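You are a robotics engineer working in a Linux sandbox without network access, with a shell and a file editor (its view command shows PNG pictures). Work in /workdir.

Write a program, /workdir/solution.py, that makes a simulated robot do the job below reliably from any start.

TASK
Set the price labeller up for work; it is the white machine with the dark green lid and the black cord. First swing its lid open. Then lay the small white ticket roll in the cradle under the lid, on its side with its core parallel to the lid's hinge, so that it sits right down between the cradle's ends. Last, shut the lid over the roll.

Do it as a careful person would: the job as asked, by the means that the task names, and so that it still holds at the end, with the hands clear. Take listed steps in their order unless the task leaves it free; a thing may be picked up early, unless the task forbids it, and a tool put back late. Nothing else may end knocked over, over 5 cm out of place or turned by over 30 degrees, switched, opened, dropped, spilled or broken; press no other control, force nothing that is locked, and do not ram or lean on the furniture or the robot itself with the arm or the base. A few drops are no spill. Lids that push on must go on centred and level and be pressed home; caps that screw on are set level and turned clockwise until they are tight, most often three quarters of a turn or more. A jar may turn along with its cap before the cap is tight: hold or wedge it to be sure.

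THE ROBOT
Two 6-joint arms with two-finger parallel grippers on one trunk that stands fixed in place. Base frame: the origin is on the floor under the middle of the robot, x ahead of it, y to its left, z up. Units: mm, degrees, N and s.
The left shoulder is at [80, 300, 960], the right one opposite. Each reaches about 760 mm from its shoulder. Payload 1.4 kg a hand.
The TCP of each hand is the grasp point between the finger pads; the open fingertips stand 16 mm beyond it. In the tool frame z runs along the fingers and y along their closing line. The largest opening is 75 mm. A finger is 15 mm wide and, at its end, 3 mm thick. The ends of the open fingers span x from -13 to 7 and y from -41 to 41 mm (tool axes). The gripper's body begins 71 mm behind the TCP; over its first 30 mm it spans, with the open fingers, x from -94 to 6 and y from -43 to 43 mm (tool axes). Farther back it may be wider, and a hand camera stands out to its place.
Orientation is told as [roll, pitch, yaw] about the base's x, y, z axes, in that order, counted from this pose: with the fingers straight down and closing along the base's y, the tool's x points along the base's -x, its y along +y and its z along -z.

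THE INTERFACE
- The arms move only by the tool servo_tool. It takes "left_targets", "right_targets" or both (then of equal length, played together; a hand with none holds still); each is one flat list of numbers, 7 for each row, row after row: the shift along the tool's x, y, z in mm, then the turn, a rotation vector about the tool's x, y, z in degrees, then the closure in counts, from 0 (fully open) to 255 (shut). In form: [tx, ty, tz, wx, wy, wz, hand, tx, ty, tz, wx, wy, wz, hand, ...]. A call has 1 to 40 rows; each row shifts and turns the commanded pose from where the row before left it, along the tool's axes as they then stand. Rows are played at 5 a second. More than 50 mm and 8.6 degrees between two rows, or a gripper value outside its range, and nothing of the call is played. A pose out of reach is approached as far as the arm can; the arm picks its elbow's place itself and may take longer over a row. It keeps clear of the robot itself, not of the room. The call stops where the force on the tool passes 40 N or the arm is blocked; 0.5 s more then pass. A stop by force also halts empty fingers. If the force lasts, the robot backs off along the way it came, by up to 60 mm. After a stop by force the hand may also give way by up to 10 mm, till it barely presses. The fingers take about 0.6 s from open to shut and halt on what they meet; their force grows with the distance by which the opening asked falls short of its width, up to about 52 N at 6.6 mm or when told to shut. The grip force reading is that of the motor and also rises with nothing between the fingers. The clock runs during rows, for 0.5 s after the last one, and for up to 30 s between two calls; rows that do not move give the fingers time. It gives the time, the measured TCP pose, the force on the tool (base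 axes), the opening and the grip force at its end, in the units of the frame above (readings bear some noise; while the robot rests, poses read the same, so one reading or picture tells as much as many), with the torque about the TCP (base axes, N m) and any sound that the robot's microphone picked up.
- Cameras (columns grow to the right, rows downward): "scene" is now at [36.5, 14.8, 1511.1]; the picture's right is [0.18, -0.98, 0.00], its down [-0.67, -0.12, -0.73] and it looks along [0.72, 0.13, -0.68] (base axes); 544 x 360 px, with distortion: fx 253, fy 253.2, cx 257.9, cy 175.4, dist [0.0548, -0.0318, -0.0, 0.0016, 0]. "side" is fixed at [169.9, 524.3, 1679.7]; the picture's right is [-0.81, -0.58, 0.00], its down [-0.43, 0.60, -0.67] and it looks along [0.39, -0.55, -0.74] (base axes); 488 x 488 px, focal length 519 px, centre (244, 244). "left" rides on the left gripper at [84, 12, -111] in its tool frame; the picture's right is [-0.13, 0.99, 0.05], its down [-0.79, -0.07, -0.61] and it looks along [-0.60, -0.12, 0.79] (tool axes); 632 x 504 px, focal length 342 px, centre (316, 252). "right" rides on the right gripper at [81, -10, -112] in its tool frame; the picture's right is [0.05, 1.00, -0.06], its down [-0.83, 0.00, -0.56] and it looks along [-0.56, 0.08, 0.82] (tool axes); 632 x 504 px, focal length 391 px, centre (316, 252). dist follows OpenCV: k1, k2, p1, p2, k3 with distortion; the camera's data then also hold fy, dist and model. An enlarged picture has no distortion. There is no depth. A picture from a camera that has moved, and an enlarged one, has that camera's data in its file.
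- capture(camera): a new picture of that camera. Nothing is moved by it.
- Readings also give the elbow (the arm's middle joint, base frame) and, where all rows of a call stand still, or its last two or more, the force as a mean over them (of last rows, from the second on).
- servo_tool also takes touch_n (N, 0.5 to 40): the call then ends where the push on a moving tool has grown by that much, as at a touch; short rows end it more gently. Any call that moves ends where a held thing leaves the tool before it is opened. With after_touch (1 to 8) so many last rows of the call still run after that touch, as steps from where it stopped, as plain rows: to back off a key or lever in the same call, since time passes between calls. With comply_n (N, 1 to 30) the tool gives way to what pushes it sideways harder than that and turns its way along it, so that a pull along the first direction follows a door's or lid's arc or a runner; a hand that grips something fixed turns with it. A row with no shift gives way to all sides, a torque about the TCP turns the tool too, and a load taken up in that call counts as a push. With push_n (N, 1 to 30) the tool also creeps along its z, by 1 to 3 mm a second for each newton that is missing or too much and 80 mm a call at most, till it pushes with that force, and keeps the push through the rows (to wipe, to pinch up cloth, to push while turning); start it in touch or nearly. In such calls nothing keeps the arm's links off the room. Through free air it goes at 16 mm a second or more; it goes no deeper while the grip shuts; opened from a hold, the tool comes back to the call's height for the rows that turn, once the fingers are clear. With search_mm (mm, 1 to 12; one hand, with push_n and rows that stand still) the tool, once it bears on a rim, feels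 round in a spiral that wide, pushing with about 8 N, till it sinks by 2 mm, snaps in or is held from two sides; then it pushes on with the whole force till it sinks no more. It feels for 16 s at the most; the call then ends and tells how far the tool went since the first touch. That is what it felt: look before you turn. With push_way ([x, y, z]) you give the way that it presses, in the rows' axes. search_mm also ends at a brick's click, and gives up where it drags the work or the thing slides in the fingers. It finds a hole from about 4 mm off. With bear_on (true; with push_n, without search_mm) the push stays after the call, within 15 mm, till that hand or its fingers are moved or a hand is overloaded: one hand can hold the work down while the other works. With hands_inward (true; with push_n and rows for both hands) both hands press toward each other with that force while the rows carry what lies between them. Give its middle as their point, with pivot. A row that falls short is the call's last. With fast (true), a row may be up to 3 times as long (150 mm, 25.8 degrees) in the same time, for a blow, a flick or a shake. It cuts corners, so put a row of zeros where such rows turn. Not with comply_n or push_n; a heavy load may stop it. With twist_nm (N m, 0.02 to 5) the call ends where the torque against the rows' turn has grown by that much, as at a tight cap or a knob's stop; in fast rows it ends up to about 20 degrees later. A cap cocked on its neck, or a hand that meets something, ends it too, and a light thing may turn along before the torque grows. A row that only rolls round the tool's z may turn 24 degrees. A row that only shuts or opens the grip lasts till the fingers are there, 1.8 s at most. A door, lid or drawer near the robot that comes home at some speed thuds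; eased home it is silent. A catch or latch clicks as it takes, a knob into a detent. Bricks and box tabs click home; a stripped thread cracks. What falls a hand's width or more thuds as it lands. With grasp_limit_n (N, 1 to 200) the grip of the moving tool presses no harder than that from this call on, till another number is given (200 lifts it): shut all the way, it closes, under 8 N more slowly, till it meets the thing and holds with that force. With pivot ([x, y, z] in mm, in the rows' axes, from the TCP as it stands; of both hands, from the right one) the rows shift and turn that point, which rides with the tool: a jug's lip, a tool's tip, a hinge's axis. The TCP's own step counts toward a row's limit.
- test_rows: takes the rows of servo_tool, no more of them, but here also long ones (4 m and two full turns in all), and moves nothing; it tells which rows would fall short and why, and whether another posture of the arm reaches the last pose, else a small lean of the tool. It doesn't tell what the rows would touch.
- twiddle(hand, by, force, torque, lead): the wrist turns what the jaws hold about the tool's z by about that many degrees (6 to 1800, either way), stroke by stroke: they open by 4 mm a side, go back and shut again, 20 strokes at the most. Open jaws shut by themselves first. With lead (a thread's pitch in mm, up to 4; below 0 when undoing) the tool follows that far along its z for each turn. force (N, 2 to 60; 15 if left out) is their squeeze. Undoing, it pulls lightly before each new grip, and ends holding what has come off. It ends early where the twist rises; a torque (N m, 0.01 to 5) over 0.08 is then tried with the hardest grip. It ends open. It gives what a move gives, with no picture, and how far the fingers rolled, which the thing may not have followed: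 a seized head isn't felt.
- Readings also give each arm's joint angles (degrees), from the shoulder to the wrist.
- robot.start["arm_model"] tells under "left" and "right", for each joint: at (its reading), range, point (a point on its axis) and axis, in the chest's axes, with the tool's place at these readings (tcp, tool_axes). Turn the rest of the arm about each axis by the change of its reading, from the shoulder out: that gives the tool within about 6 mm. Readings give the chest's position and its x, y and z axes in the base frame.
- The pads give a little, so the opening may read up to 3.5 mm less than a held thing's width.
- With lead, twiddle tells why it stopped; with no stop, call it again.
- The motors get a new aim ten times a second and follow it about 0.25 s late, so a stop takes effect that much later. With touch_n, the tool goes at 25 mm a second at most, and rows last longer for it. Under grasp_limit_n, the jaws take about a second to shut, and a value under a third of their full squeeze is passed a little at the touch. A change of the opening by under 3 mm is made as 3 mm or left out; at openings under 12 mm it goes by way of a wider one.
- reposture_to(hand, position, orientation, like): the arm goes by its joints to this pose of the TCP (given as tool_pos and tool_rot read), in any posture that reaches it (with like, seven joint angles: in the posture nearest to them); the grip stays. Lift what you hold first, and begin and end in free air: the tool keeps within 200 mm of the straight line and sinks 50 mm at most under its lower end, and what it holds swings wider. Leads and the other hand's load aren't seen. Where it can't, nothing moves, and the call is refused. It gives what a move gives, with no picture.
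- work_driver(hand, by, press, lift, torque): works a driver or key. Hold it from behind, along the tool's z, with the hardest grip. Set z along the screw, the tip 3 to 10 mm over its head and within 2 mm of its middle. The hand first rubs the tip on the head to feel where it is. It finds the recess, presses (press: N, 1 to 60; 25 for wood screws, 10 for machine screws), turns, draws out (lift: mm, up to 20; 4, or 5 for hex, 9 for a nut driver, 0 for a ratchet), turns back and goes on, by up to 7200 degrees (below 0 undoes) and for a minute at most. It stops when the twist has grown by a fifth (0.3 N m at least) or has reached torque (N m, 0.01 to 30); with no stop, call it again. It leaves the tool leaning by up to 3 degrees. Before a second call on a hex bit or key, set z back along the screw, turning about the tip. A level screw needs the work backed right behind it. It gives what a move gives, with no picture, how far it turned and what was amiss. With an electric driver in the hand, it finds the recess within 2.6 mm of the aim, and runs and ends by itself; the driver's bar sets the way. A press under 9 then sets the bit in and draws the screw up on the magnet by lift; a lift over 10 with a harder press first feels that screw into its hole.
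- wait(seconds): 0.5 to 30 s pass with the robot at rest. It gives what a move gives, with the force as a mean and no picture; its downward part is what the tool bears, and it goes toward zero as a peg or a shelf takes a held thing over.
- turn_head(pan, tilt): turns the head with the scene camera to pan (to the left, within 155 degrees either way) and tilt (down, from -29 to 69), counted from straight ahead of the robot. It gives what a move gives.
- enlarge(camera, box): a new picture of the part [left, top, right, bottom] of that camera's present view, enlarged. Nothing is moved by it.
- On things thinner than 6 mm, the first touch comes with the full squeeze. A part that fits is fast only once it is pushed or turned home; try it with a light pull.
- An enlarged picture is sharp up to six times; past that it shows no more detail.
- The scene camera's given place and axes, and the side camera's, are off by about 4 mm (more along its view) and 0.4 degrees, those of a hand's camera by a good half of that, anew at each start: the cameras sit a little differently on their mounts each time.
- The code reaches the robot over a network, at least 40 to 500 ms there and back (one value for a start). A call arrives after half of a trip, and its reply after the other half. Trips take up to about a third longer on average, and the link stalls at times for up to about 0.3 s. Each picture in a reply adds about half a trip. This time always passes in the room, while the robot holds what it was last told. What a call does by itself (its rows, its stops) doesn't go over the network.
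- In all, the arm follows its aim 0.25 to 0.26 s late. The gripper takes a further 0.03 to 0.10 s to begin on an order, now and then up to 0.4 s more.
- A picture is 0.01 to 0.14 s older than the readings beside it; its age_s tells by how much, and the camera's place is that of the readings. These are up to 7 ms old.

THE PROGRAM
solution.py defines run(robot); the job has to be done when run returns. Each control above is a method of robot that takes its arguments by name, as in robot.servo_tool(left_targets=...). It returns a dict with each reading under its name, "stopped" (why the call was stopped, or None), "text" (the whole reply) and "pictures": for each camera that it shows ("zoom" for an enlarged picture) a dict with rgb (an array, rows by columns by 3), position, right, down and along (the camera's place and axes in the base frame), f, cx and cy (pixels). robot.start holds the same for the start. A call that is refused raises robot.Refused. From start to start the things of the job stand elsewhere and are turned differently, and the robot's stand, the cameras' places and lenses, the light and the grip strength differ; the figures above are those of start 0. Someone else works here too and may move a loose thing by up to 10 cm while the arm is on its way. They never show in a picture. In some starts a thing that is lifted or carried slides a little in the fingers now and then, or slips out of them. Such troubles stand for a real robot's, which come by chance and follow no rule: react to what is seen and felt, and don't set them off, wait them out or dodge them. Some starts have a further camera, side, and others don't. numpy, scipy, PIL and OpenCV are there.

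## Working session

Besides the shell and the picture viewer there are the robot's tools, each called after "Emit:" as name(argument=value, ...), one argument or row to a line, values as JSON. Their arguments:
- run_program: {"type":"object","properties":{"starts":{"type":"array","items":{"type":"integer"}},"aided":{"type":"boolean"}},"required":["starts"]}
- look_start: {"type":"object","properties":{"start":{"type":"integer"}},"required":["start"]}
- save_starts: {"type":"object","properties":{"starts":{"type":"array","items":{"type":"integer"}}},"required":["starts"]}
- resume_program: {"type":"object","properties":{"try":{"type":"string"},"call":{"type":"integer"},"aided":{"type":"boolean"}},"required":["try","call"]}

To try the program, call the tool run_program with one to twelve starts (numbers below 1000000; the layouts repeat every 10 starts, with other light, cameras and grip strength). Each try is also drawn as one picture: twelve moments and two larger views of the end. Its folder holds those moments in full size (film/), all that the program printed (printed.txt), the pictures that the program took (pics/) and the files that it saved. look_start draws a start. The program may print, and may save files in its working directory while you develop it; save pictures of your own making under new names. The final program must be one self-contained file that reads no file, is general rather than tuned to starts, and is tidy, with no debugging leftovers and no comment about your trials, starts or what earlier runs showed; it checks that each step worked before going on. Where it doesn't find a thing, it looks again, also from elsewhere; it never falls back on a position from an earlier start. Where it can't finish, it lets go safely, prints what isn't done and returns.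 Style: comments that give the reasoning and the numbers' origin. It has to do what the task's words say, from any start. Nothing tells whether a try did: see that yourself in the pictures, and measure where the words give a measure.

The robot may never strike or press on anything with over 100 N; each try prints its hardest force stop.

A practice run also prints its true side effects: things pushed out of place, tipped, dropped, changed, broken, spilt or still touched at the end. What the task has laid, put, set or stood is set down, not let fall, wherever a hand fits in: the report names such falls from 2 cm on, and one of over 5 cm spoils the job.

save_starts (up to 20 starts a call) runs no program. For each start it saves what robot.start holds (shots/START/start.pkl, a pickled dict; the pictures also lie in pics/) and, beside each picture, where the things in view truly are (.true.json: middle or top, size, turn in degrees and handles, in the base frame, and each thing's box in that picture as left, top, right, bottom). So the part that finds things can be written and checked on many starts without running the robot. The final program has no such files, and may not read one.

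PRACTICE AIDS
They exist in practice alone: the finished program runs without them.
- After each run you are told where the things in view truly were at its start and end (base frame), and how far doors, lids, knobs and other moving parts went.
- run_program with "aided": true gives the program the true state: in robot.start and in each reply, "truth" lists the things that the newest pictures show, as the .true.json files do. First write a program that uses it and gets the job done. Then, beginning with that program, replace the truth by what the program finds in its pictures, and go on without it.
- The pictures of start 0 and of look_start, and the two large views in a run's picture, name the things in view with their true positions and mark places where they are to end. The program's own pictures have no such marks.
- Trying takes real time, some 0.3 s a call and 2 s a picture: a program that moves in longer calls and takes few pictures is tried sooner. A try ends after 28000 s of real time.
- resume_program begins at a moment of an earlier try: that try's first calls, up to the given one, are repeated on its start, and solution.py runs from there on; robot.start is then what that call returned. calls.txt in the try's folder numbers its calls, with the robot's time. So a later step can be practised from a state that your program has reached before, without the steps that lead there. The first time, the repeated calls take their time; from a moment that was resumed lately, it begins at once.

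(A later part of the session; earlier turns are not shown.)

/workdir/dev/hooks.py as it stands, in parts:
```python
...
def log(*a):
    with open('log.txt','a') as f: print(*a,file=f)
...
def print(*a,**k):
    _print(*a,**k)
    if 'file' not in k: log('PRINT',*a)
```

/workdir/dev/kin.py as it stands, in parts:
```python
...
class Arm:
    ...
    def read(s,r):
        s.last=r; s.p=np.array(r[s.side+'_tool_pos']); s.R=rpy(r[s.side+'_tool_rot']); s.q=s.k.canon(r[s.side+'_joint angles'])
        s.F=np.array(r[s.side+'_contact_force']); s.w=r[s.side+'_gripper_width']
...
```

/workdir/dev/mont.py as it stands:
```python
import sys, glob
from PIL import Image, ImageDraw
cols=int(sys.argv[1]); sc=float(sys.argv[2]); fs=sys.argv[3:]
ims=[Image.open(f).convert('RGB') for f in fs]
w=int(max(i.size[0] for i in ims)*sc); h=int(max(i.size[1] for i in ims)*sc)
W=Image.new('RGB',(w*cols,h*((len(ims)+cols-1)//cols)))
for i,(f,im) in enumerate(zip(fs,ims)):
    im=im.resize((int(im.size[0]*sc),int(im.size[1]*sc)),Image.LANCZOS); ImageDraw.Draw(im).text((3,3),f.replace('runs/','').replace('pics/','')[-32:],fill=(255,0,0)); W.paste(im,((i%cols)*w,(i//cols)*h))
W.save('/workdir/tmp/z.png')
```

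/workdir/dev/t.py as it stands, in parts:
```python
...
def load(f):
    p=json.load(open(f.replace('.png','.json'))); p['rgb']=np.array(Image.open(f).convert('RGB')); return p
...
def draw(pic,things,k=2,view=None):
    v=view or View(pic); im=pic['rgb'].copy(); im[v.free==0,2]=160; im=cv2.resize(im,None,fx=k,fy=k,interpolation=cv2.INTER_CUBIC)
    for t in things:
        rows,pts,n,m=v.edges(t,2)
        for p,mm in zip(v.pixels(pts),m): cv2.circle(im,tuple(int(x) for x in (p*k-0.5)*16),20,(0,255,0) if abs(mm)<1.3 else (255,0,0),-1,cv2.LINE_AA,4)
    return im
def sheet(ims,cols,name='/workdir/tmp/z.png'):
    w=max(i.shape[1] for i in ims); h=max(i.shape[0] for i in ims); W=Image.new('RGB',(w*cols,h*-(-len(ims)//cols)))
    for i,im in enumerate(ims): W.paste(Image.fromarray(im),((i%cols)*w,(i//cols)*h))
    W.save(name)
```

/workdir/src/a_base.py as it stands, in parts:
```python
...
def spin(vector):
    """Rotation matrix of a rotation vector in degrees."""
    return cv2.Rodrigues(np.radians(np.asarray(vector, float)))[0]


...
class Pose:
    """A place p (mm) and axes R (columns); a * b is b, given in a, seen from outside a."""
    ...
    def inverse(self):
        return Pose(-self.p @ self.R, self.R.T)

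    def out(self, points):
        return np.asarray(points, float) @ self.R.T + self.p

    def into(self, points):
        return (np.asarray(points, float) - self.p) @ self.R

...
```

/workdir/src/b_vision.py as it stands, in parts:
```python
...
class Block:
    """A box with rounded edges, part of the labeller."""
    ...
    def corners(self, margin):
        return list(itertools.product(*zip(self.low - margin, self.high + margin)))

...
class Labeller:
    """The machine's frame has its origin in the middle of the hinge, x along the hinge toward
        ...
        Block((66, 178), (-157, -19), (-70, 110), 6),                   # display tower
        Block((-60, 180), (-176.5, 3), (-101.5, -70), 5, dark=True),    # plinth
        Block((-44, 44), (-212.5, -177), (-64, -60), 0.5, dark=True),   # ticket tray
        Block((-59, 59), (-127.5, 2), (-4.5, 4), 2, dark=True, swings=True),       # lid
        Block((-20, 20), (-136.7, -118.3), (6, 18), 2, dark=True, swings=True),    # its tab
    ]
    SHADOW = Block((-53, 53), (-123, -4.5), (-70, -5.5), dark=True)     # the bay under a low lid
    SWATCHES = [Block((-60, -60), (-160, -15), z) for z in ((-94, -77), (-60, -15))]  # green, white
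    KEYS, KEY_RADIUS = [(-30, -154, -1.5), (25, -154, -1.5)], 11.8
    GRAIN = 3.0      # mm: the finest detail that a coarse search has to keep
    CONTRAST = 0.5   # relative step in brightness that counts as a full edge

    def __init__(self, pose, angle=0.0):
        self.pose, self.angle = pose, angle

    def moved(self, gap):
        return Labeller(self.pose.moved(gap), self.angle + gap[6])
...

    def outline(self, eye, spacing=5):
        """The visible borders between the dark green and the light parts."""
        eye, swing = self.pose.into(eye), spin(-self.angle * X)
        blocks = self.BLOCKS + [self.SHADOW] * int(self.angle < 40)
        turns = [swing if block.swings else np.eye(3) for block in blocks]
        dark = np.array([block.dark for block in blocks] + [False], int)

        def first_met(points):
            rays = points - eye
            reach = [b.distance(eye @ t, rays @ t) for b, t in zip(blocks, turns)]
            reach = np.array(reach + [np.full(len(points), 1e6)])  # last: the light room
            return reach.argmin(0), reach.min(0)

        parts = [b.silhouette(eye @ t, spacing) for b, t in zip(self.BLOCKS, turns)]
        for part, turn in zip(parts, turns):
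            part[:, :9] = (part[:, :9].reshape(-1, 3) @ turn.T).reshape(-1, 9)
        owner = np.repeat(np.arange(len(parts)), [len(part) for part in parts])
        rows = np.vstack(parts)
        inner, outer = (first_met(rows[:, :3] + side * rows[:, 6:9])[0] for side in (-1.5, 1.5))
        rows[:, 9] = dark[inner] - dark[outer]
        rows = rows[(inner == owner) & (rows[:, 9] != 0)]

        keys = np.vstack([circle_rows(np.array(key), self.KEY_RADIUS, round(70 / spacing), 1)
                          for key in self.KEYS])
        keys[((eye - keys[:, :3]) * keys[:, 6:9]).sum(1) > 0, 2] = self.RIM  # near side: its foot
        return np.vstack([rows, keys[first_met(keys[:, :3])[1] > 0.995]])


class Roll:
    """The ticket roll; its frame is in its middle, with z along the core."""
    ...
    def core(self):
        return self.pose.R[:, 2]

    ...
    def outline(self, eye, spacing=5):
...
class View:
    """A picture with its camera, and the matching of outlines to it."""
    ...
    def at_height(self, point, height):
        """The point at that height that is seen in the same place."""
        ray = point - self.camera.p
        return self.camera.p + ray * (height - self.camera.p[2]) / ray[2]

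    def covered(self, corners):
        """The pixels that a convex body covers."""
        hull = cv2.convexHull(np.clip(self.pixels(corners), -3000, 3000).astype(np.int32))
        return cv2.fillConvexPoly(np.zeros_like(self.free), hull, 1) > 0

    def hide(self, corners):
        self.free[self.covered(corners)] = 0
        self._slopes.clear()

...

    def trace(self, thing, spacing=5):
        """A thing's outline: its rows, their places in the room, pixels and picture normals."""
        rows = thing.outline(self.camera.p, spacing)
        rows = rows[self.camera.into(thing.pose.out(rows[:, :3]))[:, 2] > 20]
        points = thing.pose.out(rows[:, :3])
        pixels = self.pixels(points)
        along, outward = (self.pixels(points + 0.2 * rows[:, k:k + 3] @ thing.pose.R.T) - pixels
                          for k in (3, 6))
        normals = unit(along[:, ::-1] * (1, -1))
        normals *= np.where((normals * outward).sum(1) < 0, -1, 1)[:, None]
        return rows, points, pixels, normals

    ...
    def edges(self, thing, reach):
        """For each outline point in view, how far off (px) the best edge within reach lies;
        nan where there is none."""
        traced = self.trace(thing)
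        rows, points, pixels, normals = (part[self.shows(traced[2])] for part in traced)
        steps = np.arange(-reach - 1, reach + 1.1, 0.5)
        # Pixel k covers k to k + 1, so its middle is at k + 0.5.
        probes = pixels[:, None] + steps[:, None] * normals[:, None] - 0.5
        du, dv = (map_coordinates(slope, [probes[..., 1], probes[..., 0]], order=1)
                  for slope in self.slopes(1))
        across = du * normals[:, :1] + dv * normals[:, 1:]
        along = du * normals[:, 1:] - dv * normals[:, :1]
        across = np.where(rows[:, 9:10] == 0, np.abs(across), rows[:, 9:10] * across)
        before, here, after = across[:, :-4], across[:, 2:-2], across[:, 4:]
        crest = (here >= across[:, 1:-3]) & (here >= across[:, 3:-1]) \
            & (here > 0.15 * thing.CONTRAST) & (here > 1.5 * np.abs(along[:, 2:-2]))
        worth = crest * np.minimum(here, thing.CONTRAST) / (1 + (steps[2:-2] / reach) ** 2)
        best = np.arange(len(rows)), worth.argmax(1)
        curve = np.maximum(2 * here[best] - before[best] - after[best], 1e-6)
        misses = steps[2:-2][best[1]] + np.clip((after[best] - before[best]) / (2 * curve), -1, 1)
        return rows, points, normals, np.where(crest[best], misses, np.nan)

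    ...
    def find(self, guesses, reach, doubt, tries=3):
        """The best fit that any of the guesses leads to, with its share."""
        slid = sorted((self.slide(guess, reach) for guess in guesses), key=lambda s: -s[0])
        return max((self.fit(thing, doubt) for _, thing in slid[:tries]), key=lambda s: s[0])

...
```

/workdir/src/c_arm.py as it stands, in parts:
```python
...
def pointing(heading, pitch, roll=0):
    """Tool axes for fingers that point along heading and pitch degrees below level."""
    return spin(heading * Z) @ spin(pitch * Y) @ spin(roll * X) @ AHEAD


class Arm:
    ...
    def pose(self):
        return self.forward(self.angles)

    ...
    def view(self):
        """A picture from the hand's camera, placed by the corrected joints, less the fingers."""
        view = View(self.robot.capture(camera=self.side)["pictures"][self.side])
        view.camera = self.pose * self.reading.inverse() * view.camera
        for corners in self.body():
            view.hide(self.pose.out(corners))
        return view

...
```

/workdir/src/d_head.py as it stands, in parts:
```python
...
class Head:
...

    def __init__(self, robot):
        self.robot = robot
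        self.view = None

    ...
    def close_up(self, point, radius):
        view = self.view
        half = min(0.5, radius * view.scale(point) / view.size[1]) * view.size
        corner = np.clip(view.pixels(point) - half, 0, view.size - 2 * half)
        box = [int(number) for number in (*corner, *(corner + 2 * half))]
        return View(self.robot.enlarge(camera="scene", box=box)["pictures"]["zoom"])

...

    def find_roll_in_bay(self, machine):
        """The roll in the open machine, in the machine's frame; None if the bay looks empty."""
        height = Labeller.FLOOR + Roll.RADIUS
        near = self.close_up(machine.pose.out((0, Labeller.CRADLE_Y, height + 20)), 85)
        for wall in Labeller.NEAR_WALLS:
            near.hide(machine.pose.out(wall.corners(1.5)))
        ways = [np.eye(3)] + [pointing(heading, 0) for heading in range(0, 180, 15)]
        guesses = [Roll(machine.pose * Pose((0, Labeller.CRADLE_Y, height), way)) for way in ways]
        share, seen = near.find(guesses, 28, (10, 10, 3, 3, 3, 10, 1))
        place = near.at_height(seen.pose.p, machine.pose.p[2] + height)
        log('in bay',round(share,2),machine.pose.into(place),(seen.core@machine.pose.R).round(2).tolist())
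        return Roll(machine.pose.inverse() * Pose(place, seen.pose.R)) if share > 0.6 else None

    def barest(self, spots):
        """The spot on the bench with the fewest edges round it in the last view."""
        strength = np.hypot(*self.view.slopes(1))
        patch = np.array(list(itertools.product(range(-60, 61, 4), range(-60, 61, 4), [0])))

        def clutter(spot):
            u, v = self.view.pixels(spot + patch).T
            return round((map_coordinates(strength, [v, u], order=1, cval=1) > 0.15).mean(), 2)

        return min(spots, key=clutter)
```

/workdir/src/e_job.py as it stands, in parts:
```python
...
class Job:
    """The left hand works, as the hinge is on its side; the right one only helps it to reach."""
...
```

```bash
cd /workdir && sed -n 331,800p src/e_job.py; cat dev/hooks.py dev/t.py dev/s.py dev/l.sh dev/b.sh
```

```text
        log('roll',roll.pose.p,roll.core,[float(round(g[0],1)) for g in grips],self.arm.solve(grips[0][1]))
        if not grips:
            raise Unfinished("the roll is out of reach")
        sink, grip = grips[0]
        self.take_roll(roll, grip)
        better = plan_grips(self.arm, self.machine, Roll(self.aside * self.hold))
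        if sink > 14 and better and better[0][0] < sink - 2:
            self.put_roll_aside()
        else:
            self.lay_roll()

    def lay_roll(self):
        arm = self.arm
        self.overlook(30)
        machine = self.sight_machine(arm, self.sight_hold())

        def plan():
            sink, pose = plan_laying(arm, machine, self.hold)
            if sink > 42:
                raise Missed("the roll can't be held low enough into the cradle")
            log('plan',sink,pose.p,pose.R[:,2],(pose*self.hold).p)
            return pose

        def over(x, z):
            """The roll's middle there, the fingers as near their last slant as the arm reaches."""
            for ease in range(0, 30, 2):
                tool = spin(-ease * Y) @ last.R
                pose = machine.pose * Pose((x, Labeller.CRADLE_Y, z) - tool @ self.hold.p, tool)
                if arm.spare(pose) > 3:
                    break
            return pose

        last = plan()
        x = min(0, (last * self.hold).p[0])
        # At height 50 the roll clears the rim by 20 mm, and the laden arm sags by up to 17.
        arm.move(over(-70, 55), over(x, 50), stride=20)
        self.sight_hold()
        last = plan()
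        arm.way_out[:0] = [over(x, 0), over(x, 55)]
        arm.move(over(x, 0), machine.pose * last, stride=8, push=-1.5 * Z)
        log('at',machine.pose.into(arm.pose.p))
        if machine.pose.into(arm.pose.p)[2] > last.p[2] + 18:
            raise Missed("the roll caught on the cradle's rim")
        arm.grip(arm.width + 11)  # wider, and the fingers would meet the lid

    def roll_seated(self):
        """Between the ribs the roll has 9 mm of play each way, which lets it turn by 17 degrees."""
        roll = self.head.find_roll_in_bay(self.machine)
        if roll and (abs(roll.core[0]) < 0.94 or abs(roll.pose.p[1] - Labeller.CRADLE_Y) > 18):
            raise Unfinished("the roll is in the bay, but not seated, and the lid is open")
        return roll is not None

    def do(self):
        self.let_go()
        self.machine = self.head.find_machine()
        self.bring_within_reach()
        self.repeat(self.open_lid, lambda: self.machine.angle > 97, "the lid isn't open")
        self.repeat(self.load_roll, self.roll_seated, "the roll isn't in the cradle", 8)
        self.repeat(self.shut_lid, lambda: self.machine.angle < 1.8, "the lid isn't shut")


def run(robot):
    job = Job(robot)
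    try:
        job.do()
    except Unfinished as reason:
        job.let_go()
        print(f"Not done: {reason}.")


# ---- DEV HOOKS
np.set_printoptions(precision=1, suppress=True, linewidth=250)
def log(*a):
    with open('log.txt','a') as f: print(*a,file=f)
def tr(r):
    o=[]
    for t in r.get('truth',[]):
        if t['name']=='labeller roll lid': o.append(f"lid {t['now']} @{[int(x) for x in t['pivot']]}")
        if t['name']=='price labeller': o.append(f"lab {[int(x) for x in t['centre']]} {t['yaw']} t{t['tilt']}")
        if t['name']=='ticket roll': o.append(f"roll {[int(x) for x in t['centre']]} t{t['tilt']}")
    return ' '.join(o)
_play=Arm.play
def play(s,w,*a,**k):
    import sys
    ok=_play(s,w,*a,**k); r=s.reply
    f=sys._getframe(1); names=[]
    while f and len(names)<2: names.append(f.f_code.co_name); f=f.f_back
    extra=[l for l in r['text'].split('\n') if not l.startswith(('left_','right_','chest','head','clock','left joints','right joints','stops so'))]
    log(s.side[0],r['clock'],'<'.join(names),'at',s.pose.p,'lag',s.reading.p-s.command.p,'F',np.array(r[s.side+'_contact_force']),'w',s.width,tr(r),*extra)
    return ok
Arm.play=play
_fm=Head.find_machine
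def fm(s):
    m=_fm(s); log('HEAD machine',m.pose.p,round(bearing(m.pose.R[:,0]),1),round(m.angle,1)); return m
Head.find_machine=fm
_print=print
def print(*a,**k):
    _print(*a,**k)
    if 'file' not in k: log('PRINT',*a)
import json, glob, pickle, time, sys, os
from PIL import Image
for f in sorted(glob.glob('/workdir/src/[a-y]_*.py')): exec(compile(open(f).read(),f,'exec'))
np.set_printoptions(precision=1, suppress=True, linewidth=170)
def load(f):
    p=json.load(open(f.replace('.png','.json'))); p['rgb']=np.array(Image.open(f).convert('RGB')); return p
def true_things(i):
    return {o['name']:o for o in json.load(open(f'/workdir/shots/{i%10}/pics/000_scene.true.json'))['things']}
def true_lab(i):
    l=true_things(i)['labeller roll lid']; return Labeller(Pose(l['pivot'],spin(bearing(-np.array(l['axis']))*Z)),l['now'])
def true_roll(i): return Roll(Pose(true_things(i)['ticket roll']['centre']))
def draw(pic,things,k=2,view=None):
    v=view or View(pic); im=pic['rgb'].copy(); im[v.free==0,2]=160; im=cv2.resize(im,None,fx=k,fy=k,interpolation=cv2.INTER_CUBIC)
    for t in things:
        rows,pts,n,m=v.edges(t,2)
        for p,mm in zip(v.pixels(pts),m): cv2.circle(im,tuple(int(x) for x in (p*k-0.5)*16),20,(0,255,0) if abs(mm)<1.3 else (255,0,0),-1,cv2.LINE_AA,4)
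    return im
def sheet(ims,cols,name='/workdir/tmp/z.png'):
    w=max(i.shape[1] for i in ims); h=max(i.shape[0] for i in ims); W=Image.new('RGB',(w*cols,h*-(-len(ims)//cols)))
    for i,im in enumerate(ims): W.paste(Image.fromarray(im),((i%cols)*w,(i//cols)*h))
    W.save(name)
import sys,re,glob
for d in sorted(sum((glob.glob(f'/workdir/runs/{a}*') for a in sys.argv[1:]),[])):
    try: L=open(d+'/log.txt').read().split('\n')
    except FileNotFoundError: continue
    o=[]; last=None
    num=lambda s:[float(x) for x in re.findall(r'-?\d+\.?\d*(?:e[-+]\d+)?',s)]
    for l in L:
        n=num(l); t=None
        if l.startswith('HEAD'):
            t=f'H{n[4]:.0f}' if last and abs(n[0]-last[0])+abs(n[1]-last[1])+abs(n[3]-last[3])<6 else f'H({n[0]:.0f},{n[1]:.0f},{n[3]:.0f}){n[4]:.0f}'; last=n
        elif l.startswith('wanted'): t=f'want{n[0]:.0f}/{n[1]:.0f}'
        elif l.startswith('depth'): t=f'd{n[0]:.0f}'
        elif l.startswith(('tug','press')):
            t=l.replace(' ','')
            if o and o[-1][:3]==t[:3]: o.pop()
        elif l.startswith('sight roll'): t=f'r{n[0]*100:.0f}'
        elif l.startswith('sight'): t=f'm{n[0]*100:.0f}'
        elif l.startswith('hold'): t=f'h{n[0]*100:.0f}'+(f'({n[1]:.0f},{n[3]:.0f},{n[5]:.0f}°)' if abs(n[1])+abs(n[3])+abs(n[5])>5 else '')
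        elif l.startswith('roll'): t=f'ROLL({n[0]:.0f},{n[1]:.0f}{"" if abs(n[5])>.9 else " lying"})'
        elif l.startswith('plan'):
            t=f'sink{n[0]:.0f}'; pz=n[3]
        elif l.startswith('at'): t=f'dz{n[2]-pz:.0f}'
        elif l.startswith('in bay'): t=f'b{n[0]*100:.0f}'+(f'({n[1]:.0f},{n[2]:.0f},{n[5]:.2f})' if n[0]>.6 else '')
        elif l.startswith('PRINT'): t='!!'+l[6:].replace('Looking again: ','')
        elif 'grip<pull' in l: t='tray w'+l.split(' w ')[1].split()[0]
        elif 'grip<put' in l: t='aside'
        if 'stopped' in l or 'approached' in l: t=(t or '')+' STOP['+l.split()[2]+':'+l.split('):')[-1][:28]+']'
        if 'heard' in l: t=(t or '')+' '+l.split('heard: ')[1].split(' stop')[0][:20]+('' if 'shut_lid<' in l else '@'+l.split()[2])
        if t: o.append(t.strip())
    print(d.split('/')[-1],' '.join(o))
sed -E 's/<<module>//; s/ lab \[[^]]*\] [-0-9.]+ t0//; s/; the commanded pose is now the measured one//' "$@" | cut -c1-220
cd /workdir; cat src/*.py dev/hooks.py > solution.py; python3 -m py_compile solution.py
```

```bash
cd /workdir && ls runs | tail -20; ls runs/017_start9 runs/017_start9/pics | head -70; python3 dev/mont.py 2 0.7 runs/017_start9/pics/099_zoom.png runs/017_start9/pics/074_zoom.png runs/017_start5/pics/096_zoom.png runs/017_start1/pics/076_zoom.png
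```

```text
008_start3
008_start7
009_start9
010_start0
010_start28
011_start28
012_start28
013_start28
013_start9
014_start28
014_start9
015_start28
015_start9
016_start1
016_start5
016_start6
016_start9
017_start1
017_start5
017_start9
runs/017_start9:
calls.txt
film
film.png
log.txt
pics
printed.txt
solution.py

runs/017_start9/pics:
000_left.json
000_left.png
000_right.json
000_right.png
000_scene.json
000_scene.png
000_side.json
000_side.png
003_scene.json
003_scene.png
004_zoom.json
004_zoom.png
007_left.json
007_left.png
011_right.json
011_right.png
023_scene.json
023_scene.png
024_zoom.json
024_zoom.png
027_left.json
027_left.png
044_scene.json
044_scene.png
045_zoom.json
045_zoom.png
046_zoom.json
046_zoom.png
047_scene.json
047_scene.png
048_zoom.json
048_zoom.png
050_left.json
050_left.png
057_left.json
057_left.png
072_scene.json
072_scene.png
073_zoom.json
073_zoom.png
074_zoom.json
074_zoom.png
075_scene.json
075_scene.png
076_zoom.json
076_zoom.png
079_left.json
079_left.png
082_left.json
082_left.png
089_left.json
089_left.png
092_left.json
092_left.png
097_scene.json
097_scene.png
098_zoom.json
098_zoom.png
099_zoom.json
099_zoom.png
```

View /workdir/tmp/z.png

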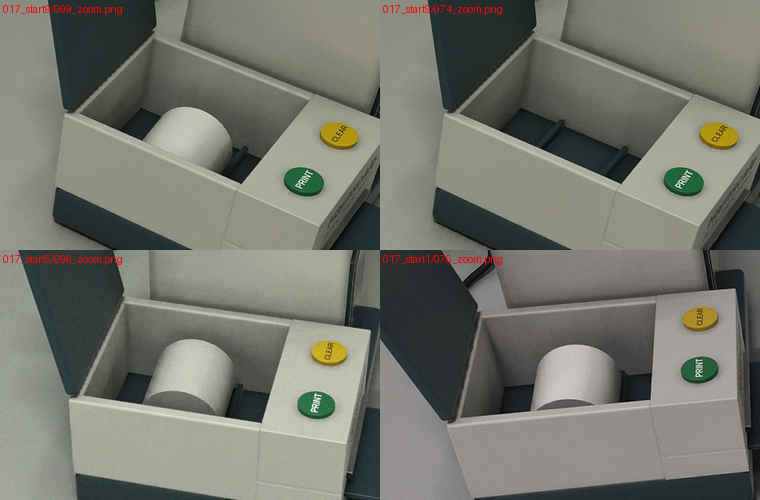

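View /workdir/start0/pics/000_side.png

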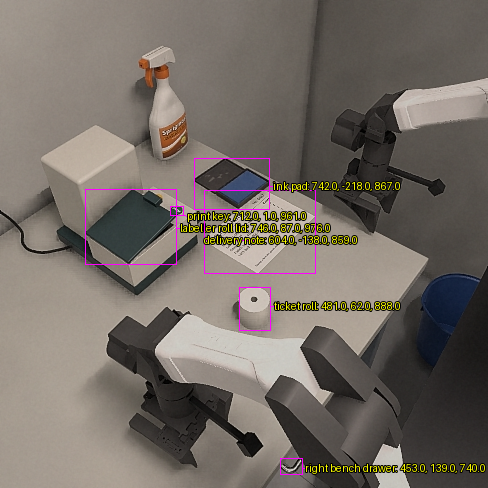

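```bash
cd /workdir && for s in 9 5 1; do grep -E "HEAD|in bay" runs/017_start$s/log.txt; ls runs/017_start$s/pics/*zoom.png | xargs -n1 basename | tr '\n' ' '; echo; done; cat runs/017_start9/pics/099_zoom.json; sed -n 70,100p runs/017_start9/calls.txt | cut -c1-150
```

```text
HEAD machine [777.5  74.  965.9] -6.6 -0.1
HEAD machine [761.7  84.7 964.7] -18.0 -0.1
HEAD machine [769.1  83.2 963. ] -19.5 106.0
in bay 0.5 [-21.7 -79.8 -42. ] [0.01, 1.0, -0.02]
HEAD machine [769.1  83.2 963. ] -19.5 106.0
in bay 0.5 [-21.7 -80.  -42. ] [0.02, 1.0, -0.02]
HEAD machine [769.1  83.1 962.9] -19.4 106.0
in bay 0.42 [ 37.1 -63.  -42. ] [1.0, 0.06, -0.01]
004_zoom.png 024_zoom.png 045_zoom.png 046_zoom.png 048_zoom.png 073_zoom.png 074_zoom.png 076_zoom.png 098_zoom.png 099_zoom.png 101_zoom.png 102_zoom.png 103_zoom.png 104_zoom.png 107_zoom.png 108_zoom.png 109_zoom.png 110_zoom.png 113_zoom.png 114_zoom.png 115_zoom.png 116_zoom.png 119_zoom.png 120_zoom.png 121_zoom.png 122_zoom.png 
HEAD machine [760.1 111.9 970.1] 2.5 10.3
HEAD machine [746.7 120.1 969.9] -8.8 9.8
HEAD machine [748.  120.8 969.1] -9.1 102.7
in bay 0.5 [-22.1 -83.7 -42. ] [0.04, 1.0, -0.03]
HEAD machine [748.  120.7 969. ] -9.1 102.7
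in bay 0.5 [-22.1 -80.1 -42. ] [0.02, 1.0, -0.02]
HEAD machine [748.  120.8 968.9] -9.1 102.7
in bay 0.94 [  4.2 -62.  -42. ] [1.0, 0.02, 0.0]
HEAD machine [748.2 121.3 968.6] -9.3 -0.1
005_zoom.png 024_zoom.png 041_zoom.png 042_zoom.png 044_zoom.png 070_zoom.png 071_zoom.png 073_zoom.png 095_zoom.png 096_zoom.png 107_zoom.png 
HEAD machine [761.  135.7 972. ] -6.4 -0.2
HEAD machine [762.7 134.4 970.5] -6.0 106.0
in bay 0.29 [ 49.7 -36.5 -42. ] [-0.52, 0.85, 0.0]
HEAD machine [762.7 134.4 970.4] -6.0 106.0
in bay 0.31 [ 48.7 -39.3 -42. ] [-0.51, 0.86, -0.01]
HEAD machine [762.2 134.4 970.7] -5.9 105.9
in bay 0.9 [ -4.7 -65.  -42. ] [1.0, -0.01, 0.01]
HEAD machine [763.  138.9 971.5] -7.4 -0.1
004_zoom.png 026_zoom.png 027_zoom.png 029_zoom.png 048_zoom.png 049_zoom.png 051_zoom.png 075_zoom.png 076_zoom.png 088_zoom.png 
{"position": [31.2, 24.5, 1506.2], "right": [0.3026, -0.9531, 0.0], "down": [-0.6901, -0.2191, -0.6897], "along": [0.6574, 0.2087, -0.7241], "f": 1853.2, "cx": -185.9, "cy": 400.1, "age_s": 0.03}70 109.0 s servo_tool
71 112.8 s servo_tool
72 112.9 s capture
73 115.6 s servo_tool
74 115.7 s capture
75 118.8 s servo_tool
76 119.8 s servo_tool
77 125.0 s servo_tool
78 125.0 s capture
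79 126.4 s enlarge
80 126.7 s enlarge
81 126.9 s capture
82 128.0 s enlarge
83 128.1 s enlarge
84 128.3 s enlarge
85 128.5 s enlarge
86 130.0 s turn_head
87 130.0 s capture
88 131.0 s enlarge
89 131.2 s enlarge
90 131.3 s enlarge
91 131.5 s enlarge
92 133.5 s turn_head
93 133.6 s capture
94 134.5 s enlarge
95 134.7 s enlarge
96 134.8 s enlarge
97 135.0 s enlarge
98 136.6 s turn_head
99 136.8 s capture
100 137.9 s enlarge
```

```bash
cd /workdir && cat > tmp/bay.py <<'E'
exec(open('dev/t.py').read())
cases=[('017_start9/pics/099',(769.1,83.1,962.9),-19.4),('017_start9/pics/074',(769.1,83.1,962.9),-19.4),('017_start5/pics/096',(748,120.8,968.9),-9.1),('017_start5/pics/071',(748,120.8,968.9),-9.1),('017_start1/pics/076',(762.2,134.4,970.7),-5.9),('017_start1/pics/049',(762.7,134.4,970.4),-6)]
ims=[]
for f,p,yaw in cases:
    pic=load(f'runs/{f}_zoom.png'); near=View(pic); machine=Labeller(Pose(p,spin(yaw*Z)),105)
    height = Labeller.FLOOR + Roll.RADIUS
    for wall in Labeller.NEAR_WALLS: near.hide(machine.pose.out(wall.corners(1.5)))
    floor=near.covered(machine.pose.out(Block((-53,50),(-120,-8),(-70,-70)).corners(0)))&(near.free>0)
    dark,light=(np.median(near.grey[near.covered(machine.pose.out(s.corners(0)))]) for s in Labeller.SWATCHES)
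    print(floor.sum(),dark,light,(near.grey[floor]>(dark+light)/2).mean())
    ways = [np.eye(3)] + [pointing(heading, 0) for heading in range(0, 180, 15)]
    t=time.time()
    guesses = [Roll(machine.pose * Pose((x, Labeller.CRADLE_Y, height), way)) for way in ways for x in (-20,0,20)]
    share, seen = near.find(guesses, 12, (10, 10, 3, 3, 3, 10, 1),tries=6)
    place = near.at_height(seen.pose.p, machine.pose.p[2] + height)
    print(f,round(share,2),machine.pose.into(place),(seen.core@machine.pose.R).round(2).tolist(),time.time()-t)
    ims.append(draw(pic,[seen],1,near))
sheet(ims,2)
E
python3 tmp/bay.py
```

```text
5942 44.31455 142.88594 0.5886906765398856
017_start9/pics/099 0.65 [-18.2 -65.8 -42. ] [1.0, 0.04, 0.01] 0.07837271690368652
5942 44.31455 142.85474 0.0
017_start9/pics/074 0.38 [-37.4 -61.9 -42. ] [-0.0, 0.02, 1.0] 0.06602954864501953
6590 52.678303 165.19902 0.32276176024279213
017_start5/pics/096 0.94 [  4.9 -61.9 -42. ] [1.0, 0.02, 0.01] 0.07926225662231445
6590 52.371113 164.87447 0.0
017_start5/pics/071 0.35 [-12.8 -82.2 -42. ] [0.33, 0.94, -0.02] 0.06527090072631836
5805 44.159206 145.30511 0.5004306632213609
017_start1/pics/076 0.9 [ -4.8 -65.  -42. ] [1.0, -0.01, 0.01] 0.07357430458068848
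5811 44.397568 145.29568 0.0
017_start1/pics/049 0.0 [-24.2 -73.  -42. ] [-0.04, 1.0, 0.02] 0.05543947219848633
```

View /workdir/tmp/z.png

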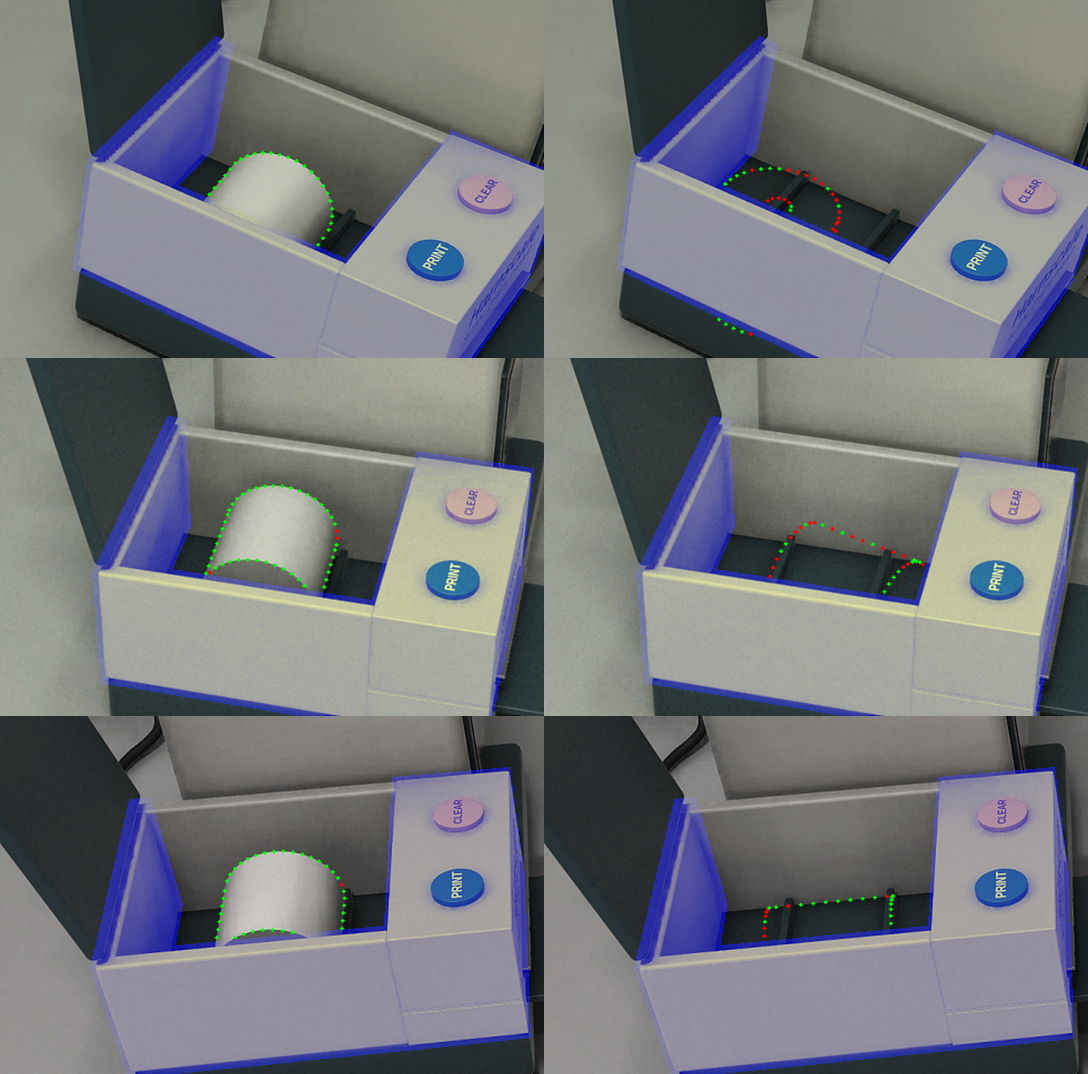

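```bash
cd /workdir && python3 - <<'E'
import re
p='src/d_head.py'; s=open(p).read()
a=s.index('    def find_roll_in_bay'); b=s.index('    def barest')
s=s[:a]+'''    def find_roll_in_bay(self, machine):
        """The roll in the open machine, in the machine's frame; None if the bay is empty."""
        height = Labeller.FLOOR + Roll.RADIUS
        near = self.close_up(machine.pose.out((0, Labeller.CRADLE_Y, height + 20)), 85)
        for wall in Labeller.NEAR_WALLS:
            near.hide(machine.pose.out(wall.corners(1.5)))
        green, white, floor = (near.covered(machine.pose.out(patch.corners(0)))
                               for patch in Labeller.SWATCHES + [Labeller.BAY_FLOOR])
        light = near.grey > (np.median(near.grey[green]) + np.median(near.grey[white])) / 2
        # Wherever the roll lies, it hides a good part of what is seen of the dark floor.
        if light[floor & (near.free > 0)].mean() < 0.1:
            return None
        guesses = [Roll(machine.pose * Pose((x, Labeller.CRADLE_Y + y, height), way))
                   for x in (-20, 0, 20) for y in (-20, 0, 20) for way in self.ROLL_WAYS]
        share, seen = near.find(guesses, 12, (10, 10, 3, 3, 3, 10, 1), tries=12)
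        place = near.at_height(seen.pose.p, machine.pose.p[2] + height)
        log('in bay',round(share,2),machine.pose.into(place),(seen.core@machine.pose.R).round(2).tolist())
        return Roll(machine.pose.inverse() * Pose(place, seen.pose.R))

'''+s[b:]
s=s.replace('''    def __init__(self, robot):
        self.robot = robot
        self.view = None''','''    ROLL_WAYS = [np.eye(3)] + [pointing(heading, 0) for heading in range(0, 180, 15)]

    def __init__(self, robot):
        self.robot = robot
        self.view = None''')
s=s.replace('''        ways = [np.eye(3)] + [pointing(heading, 0) for heading in range(0, 180, 15)]
        places''','''        ways = self.ROLL_WAYS
        places''')
open(p,'w').write(s)
p='src/b_vision.py'; s=open(p).read()
s=s.replace('''    KEYS, KEY_RADIUS''','''    BAY_FLOOR = Block((-53, 50), (-120, -8), (-70, -70))
    KEYS, KEY_RADIUS''')
s=s.replace("def trace(self, thing, spacing=5):","def trace(self, thing, spacing):")
s=s.replace("traced = self.trace(thing)","traced = self.trace(thing, spacing=1.7 * thing.GRAIN)")
s=s.replace("def outline(self, eye, spacing=5)","def outline(self, eye, spacing)")
open(p,'w').write(s)
E
cat >> dev/hooks.py <<'E'
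import pickle
_n=[0]
def dump(kind,view,**k):
    _n[0]+=1
    pic=dict(position=view.camera.p,right=view.camera.R[:,0],down=view.camera.R[:,1],along=view.camera.R[:,2],f=view.focal[0],fy=view.focal[1],cx=view.centre[0],cy=view.centre[1],dist=view.bend,rgb=(view.rgb-2).astype(np.uint8))
    pickle.dump(dict(pic=pic,free=view.free,**k),open(f'{kind}{_n[0]:02d}.pkl','wb'))
_sm=Job.sight_machine
def sm(s,arm,view,*a,**k):
    dump('m',view,p=s.machine.pose.p,R=s.machine.pose.R,angle=s.machine.angle,tp=arm.pose.p,tR=arm.pose.R,holding=s.holding,side=arm.side)
    return _sm(s,arm,view,*a,**k)
Job.sight_machine=sm
E
sh dev/b.sh
```

```text
(no output)
```

Emit:
run_program(
  starts=[0,2,3,4,7,9],
  aided=true,
)

```text
start 0: the program ran to its end; ended at 105 s after 70 calls; force stops 0; side effects: none; picture: runs/018_start0/film.png
truly, at the start (base frame, mm): labeller roll lid middle [746.0, 87.0, 976.0], turned to 9.6 degrees (shut 0.0, open 105.0); ticket roll middle [481.0, 62.0, 888.0], turned -97.0 degrees; right bench drawer middle [453.0, 139.0, 740.0], slid to 0.0 (shut 0.0, open 330.0); delivery note middle [604.0, -138.0, 859.0], turned -93.0 degrees; ink pad middle [742.0, -218.0, 867.0], turned -96.0 degrees; print key middle [712.0, 1.0, 961.0], slid to -0.0 (shut 0.0, open 2.0)
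truly, at the end (base frame, mm): labeller roll lid middle [745.0, 90.0, 965.0], turned to -0.0 degrees (shut 0.0, open 105.0); ticket roll middle [742.0, 92.0, 922.0], turned -95.0 degrees; delivery note middle [604.0, -138.0, 859.0], turned -93.0 degrees; ink pad middle [742.0, -218.0, 867.0], turned -96.0 degrees; toilet gel cap middle [707.0, 704.0, 1054.0], turned -113.0 degrees; toilet gel bottle middle [707.0, 704.0, 953.0], turned -113.0 degrees; right bench drawer middle [453.0, 139.0, 740.0], slid to 0.0 (shut 0.0, open 330.0); print key middle [710.0, 5.0, 961.0], slid to -0.0 (shut 0.0, open 2.0); boxed bulb middle [798.0, 626.0, 917.0], turned -94.0 degrees
truly, parts that move: labeller roll lid turns from 0 (shut) to 105 (open) degrees: 9.6 at the start, -0 to 105 on the way, -0 at the end; right bench drawer slides from 0 (shut) to 330 (open) mm: 0 at the start, 0 to 0 on the way, 0 at the end; print key slides from 0 (shut) to 2 (open) mm: -0 at the start, -0 to -0 on the way, -0 at the end; clear key slides from 0 (shut) to 2 (open) mm: -0 at the start, -0 to -0 on the way, -0 at the end; surface spray trigger turns from 0 (shut) to 20 (open) degrees: -0 at the start, -0 to -0 on the way, -0 at the end

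start 2: the program ran to its end; ended at 172 s after 84 calls; force stops 0; side effects: none; picture: runs/018_start2/film.png
truly, at the start (base frame, mm): labeller roll lid middle [757.0, 22.0, 992.0], turned to 16.8 degrees (shut 0.0, open 105.0); ticket roll middle [490.0, -1.0, 895.0], turned 79.0 degrees; labeller roll bay top [757.0, 22.0, 902.0], turned -1.0 degrees; right bench drawer middle [462.0, 64.0, 748.0], slid to 0.0 (shut 0.0, open 330.0); delivery note middle [621.0, -209.0, 867.0], turned -91.0 degrees; ink pad middle [785.0, -258.0, 875.0], turned -79.0 degrees
truly, at the end (base frame, mm): labeller roll lid middle [743.0, 40.0, 973.0], turned to -0.0 degrees (shut 0.0, open 105.0); ticket roll middle [752.0, 43.0, 930.0], turned 75.0 degrees; labeller roll bay top [743.0, 42.0, 902.0], turned -15.0 degrees; delivery note middle [621.0, -209.0, 867.0], turned -91.0 degrees; print key middle [691.0, -36.0, 969.0], slid to -0.0 (shut 0.0, open 2.0); ink pad middle [785.0, -258.0, 875.0], turned -79.0 degrees; toilet gel cap middle [686.0, 721.0, 1062.0], turned -164.0 degrees; boxed bulb middle [802.0, 533.0, 924.0], turned -64.0 degrees; toilet gel bottle middle [686.0, 721.0, 961.0], turned -164.0 degrees; clear key middle [744.0, -50.0, 969.0], slid to -0.0 (shut 0.0, open 2.0)
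truly, parts that move: labeller roll lid turns from 0 (shut) to 105 (open) degrees: 16.8 at the start, -0 to 105 on the way, -0 at the end; right bench drawer slides from 0 (shut) to 330 (open) mm: 0 at the start, 0 to 0 on the way, 0 at the end; print key slides from 0 (shut) to 2 (open) mm: -0 at the start, -0 to -0 on the way, -0 at the end; clear key slides from 0 (shut) to 2 (open) mm: -0 at the start, -0 to -0 on the way, -0 at the end; surface spray trigger turns from 0 (shut) to 20 (open) degrees: -0 at the start, -0 to -0 on the way, -0 at the end

start 3: the program ran to its end; ended at 149 s after 88 calls; force stops 0; side effects: none; picture: runs/018_start3/film.png
truly, at the start (base frame, mm): labeller roll lid middle [772.0, 138.0, 973.0], turned to -0.0 degrees (shut 0.0, open 105.0); ticket roll middle [480.0, 130.0, 895.0], turned -54.0 degrees; right bench drawer middle [482.0, 210.0, 748.0], slid to 0.0 (shut 0.0, open 330.0); delivery note middle [614.0, -76.0, 867.0], turned -96.0 degrees; print key middle [732.0, 55.0, 969.0], slid to -0.0 (shut 0.0, open 2.0); ink pad middle [822.0, -117.0, 875.0], turned -91.0 degrees
truly, at the end (base frame, mm): labeller roll lid middle [765.0, 140.0, 973.0], turned to -0.0 degrees (shut 0.0, open 105.0); ticket roll middle [771.0, 145.0, 930.0], turned -99.0 degrees; delivery note middle [614.0, -76.0, 867.0], turned -96.0 degrees; right bench drawer middle [482.0, 210.0, 748.0], slid to 0.0 (shut 0.0, open 330.0)
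truly, parts that move: labeller roll lid turns from 0 (shut) to 105 (open) degrees: -0 at the start, -0 to 105 on the way, -0 at the end; right bench drawer slides from 0 (shut) to 330 (open) mm: 0 at the start, 0 to 0 on the way, 0 at the end; print key slides from 0 (shut) to 2 (open) mm: -0 at the start, -0 to -0 on the way, -0 at the end; clear key slides from 0 (shut) to 2 (open) mm: -0 at the start, -0 to -0 on the way, -0 at the end; surface spray trigger turns from 0 (shut) to 20 (open) degrees: -0 at the start, -0 to -0 on the way, -0 at the end

start 4: the program ran to its end; ended at 211 s after 112 calls; force stops 0; side effects: none; picture: runs/018_start4/film.png
truly, at the start (base frame, mm): labeller roll lid middle [784.0, 176.0, 975.0], turned to -0.0 degrees (shut 0.0, open 105.0); ticket roll middle [494.0, 93.0, 897.0], turned 117.0 degrees; right bench drawer middle [487.0, 202.0, 750.0], slid to 0.0 (shut 0.0, open 330.0); delivery note middle [663.0, -60.0, 869.0], turned -87.0 degrees
truly, at the end (base frame, mm): labeller roll lid middle [777.0, 259.0, 1039.0], turned to 105.0 degrees (shut 0.0, open 105.0); ticket roll middle [494.0, 93.0, 897.0], turned 117.0 degrees; delivery note middle [663.0, -60.0, 869.0], turned -87.0 degrees; right bench drawer middle [487.0, 202.0, 750.0], slid to 0.0 (shut 0.0, open 330.0); boxed bulb middle [721.0, 725.0, 926.0], turned -114.0 degrees
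truly, parts that move: labeller roll lid turns from 0 (shut) to 105 (open) degrees: -0 at the start, -0 to 105 on the way, 105 at the end; right bench drawer slides from 0 (shut) to 330 (open) mm: 0 at the start, 0 to 0 on the way, 0 at the end; print key slides from 0 (shut) to 2 (open) mm: -0 at the start, -0 to -0 on the way, -0 at the end; clear key slides from 0 (shut) to 2 (open) mm: -0 at the start, -0 to -0 on the way, -0 at the end; surface spray trigger turns from 0 (shut) to 20 (open) degrees: -0 at the start, -0 to -0 on the way, -0 at the end
Looking again: the left arm fell short.
Looking again: the left arm fell short.
Looking again: the left arm fell short.
Looking again: the left arm fell short.
Looking again: the roll is no longer where it was.
Looking again: the roll is no longer where it was.
Looking again: the roll is no longer where it was.
Looking again: the roll is no longer where it was.
Not done: the roll isn't in the cradle.

start 7: the program ran to its end; ended at 159 s after 81 calls; force stops 1, the hardest at 40 N; side effects: none; picture: runs/018_start7/film.png
truly, at the start (base frame, mm): labeller roll lid middle [789.0, 267.0, 967.0], turned to -0.0 degrees (shut 0.0, open 105.0); ticket roll middle [501.0, 182.0, 890.0], turned -177.0 degrees; right bench drawer middle [491.0, 276.0, 742.0], slid to 0.0 (shut 0.0, open 330.0); delivery note middle [682.0, 24.0, 861.0], turned -84.0 degrees; print key middle [768.0, 178.0, 963.0], slid to -0.0 (shut 0.0, open 2.0); clear key middle [823.0, 183.0, 963.0], slid to -0.0 (shut 0.0, open 2.0)
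truly, at the end (base frame, mm): labeller roll lid middle [788.0, 268.0, 967.0], turned to -0.0 degrees (shut 0.0, open 105.0); ticket roll middle [784.0, 268.0, 924.0], turned 96.0 degrees; right bench drawer middle [491.0, 276.0, 742.0], slid to 0.0 (shut 0.0, open 330.0); print key middle [766.0, 179.0, 963.0], slid to -0.0 (shut 0.0, open 2.0); delivery note middle [682.0, 24.0, 861.0], turned -84.0 degrees
truly, parts that move: labeller roll lid turns from 0 (shut) to 105 (open) degrees: -0 at the start, -0 to 105 on the way, -0 at the end; right bench drawer slides from 0 (shut) to 330 (open) mm: 0 at the start, 0 to 0 on the way, 0 at the end; print key slides from 0 (shut) to 2 (open) mm: -0 at the start, -0 to -0 on the way, -0 at the end; clear key slides from 0 (shut) to 2 (open) mm: -0 at the start, -0 to -0 on the way, -0 at the end; surface spray trigger turns from 0 (shut) to 20 (open) degrees: -0 at the start, -0 to -0 on the way, -0 at the end
Looking again: stopped in row 14 (left hand): the force on the tool passed its limit at 40 N (the readings are from after the stop); the commanded pose is now the measured one.

start 9: the program ran to its end; ended at 104 s after 55 calls; force stops 0; side effects: none; picture: runs/018_start9/film.png
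truly, at the start (base frame, mm): labeller roll lid middle [773.0, 14.0, 967.0], turned to -0.0 degrees (shut 0.0, open 105.0); ticket roll middle [487.0, 0.0, 890.0], turned 66.0 degrees; delivery note middle [616.0, -200.0, 862.0], turned -97.0 degrees; right bench drawer middle [484.0, 87.0, 742.0], slid to 0.0 (shut 0.0, open 330.0); ink pad middle [779.0, -255.0, 870.0], turned -95.0 degrees; print key middle [734.0, -69.0, 963.0], slid to -0.0 (shut 0.0, open 2.0)
truly, at the end (base frame, mm): labeller roll lid middle [731.0, 6.0, 997.0], turned to 25.9 degrees (shut 0.0, open 105.0); ticket roll middle [470.0, 3.0, 890.0], turned 55.0 degrees; labeller roll bay top [730.0, 1.0, 896.0], turned -10.0 degrees; delivery note middle [616.0, -200.0, 862.0], turned -97.0 degrees; print key middle [685.0, -81.0, 963.0], slid to -0.0 (shut 0.0, open 2.0); ink pad middle [779.0, -255.0, 870.0], turned -95.0 degrees; clear key middle [739.0, -91.0, 963.0], slid to -0.0 (shut 0.0, open 2.0)
truly, parts that move: labeller roll lid turns from 0 (shut) to 105 (open) degrees: -0 at the start, -0 to 25.9 on the way, 25.9 at the end; right bench drawer slides from 0 (shut) to 330 (open) mm: 0 at the start, 0 to 0 on the way, 0 at the end; print key slides from 0 (shut) to 2 (open) mm: -0 at the start, -0 to -0 on the way, -0 at the end; clear key slides from 0 (shut) to 2 (open) mm: -0 at the start, -0 to -0 on the way, -0 at the end; surface spray trigger turns from 0 (shut) to 20 (open) degrees: -0 at the start, -0 to -0 on the way, -0 at the end
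Looking again: the tab slipped from the fingers.
Looking again: the hand's camera doesn't show the machine where it was.
Looking again: the fingers didn't find the lid's tab.
Looking again: the hand's camera doesn't show the machine where it was.
Not done: the lid isn't open.
```

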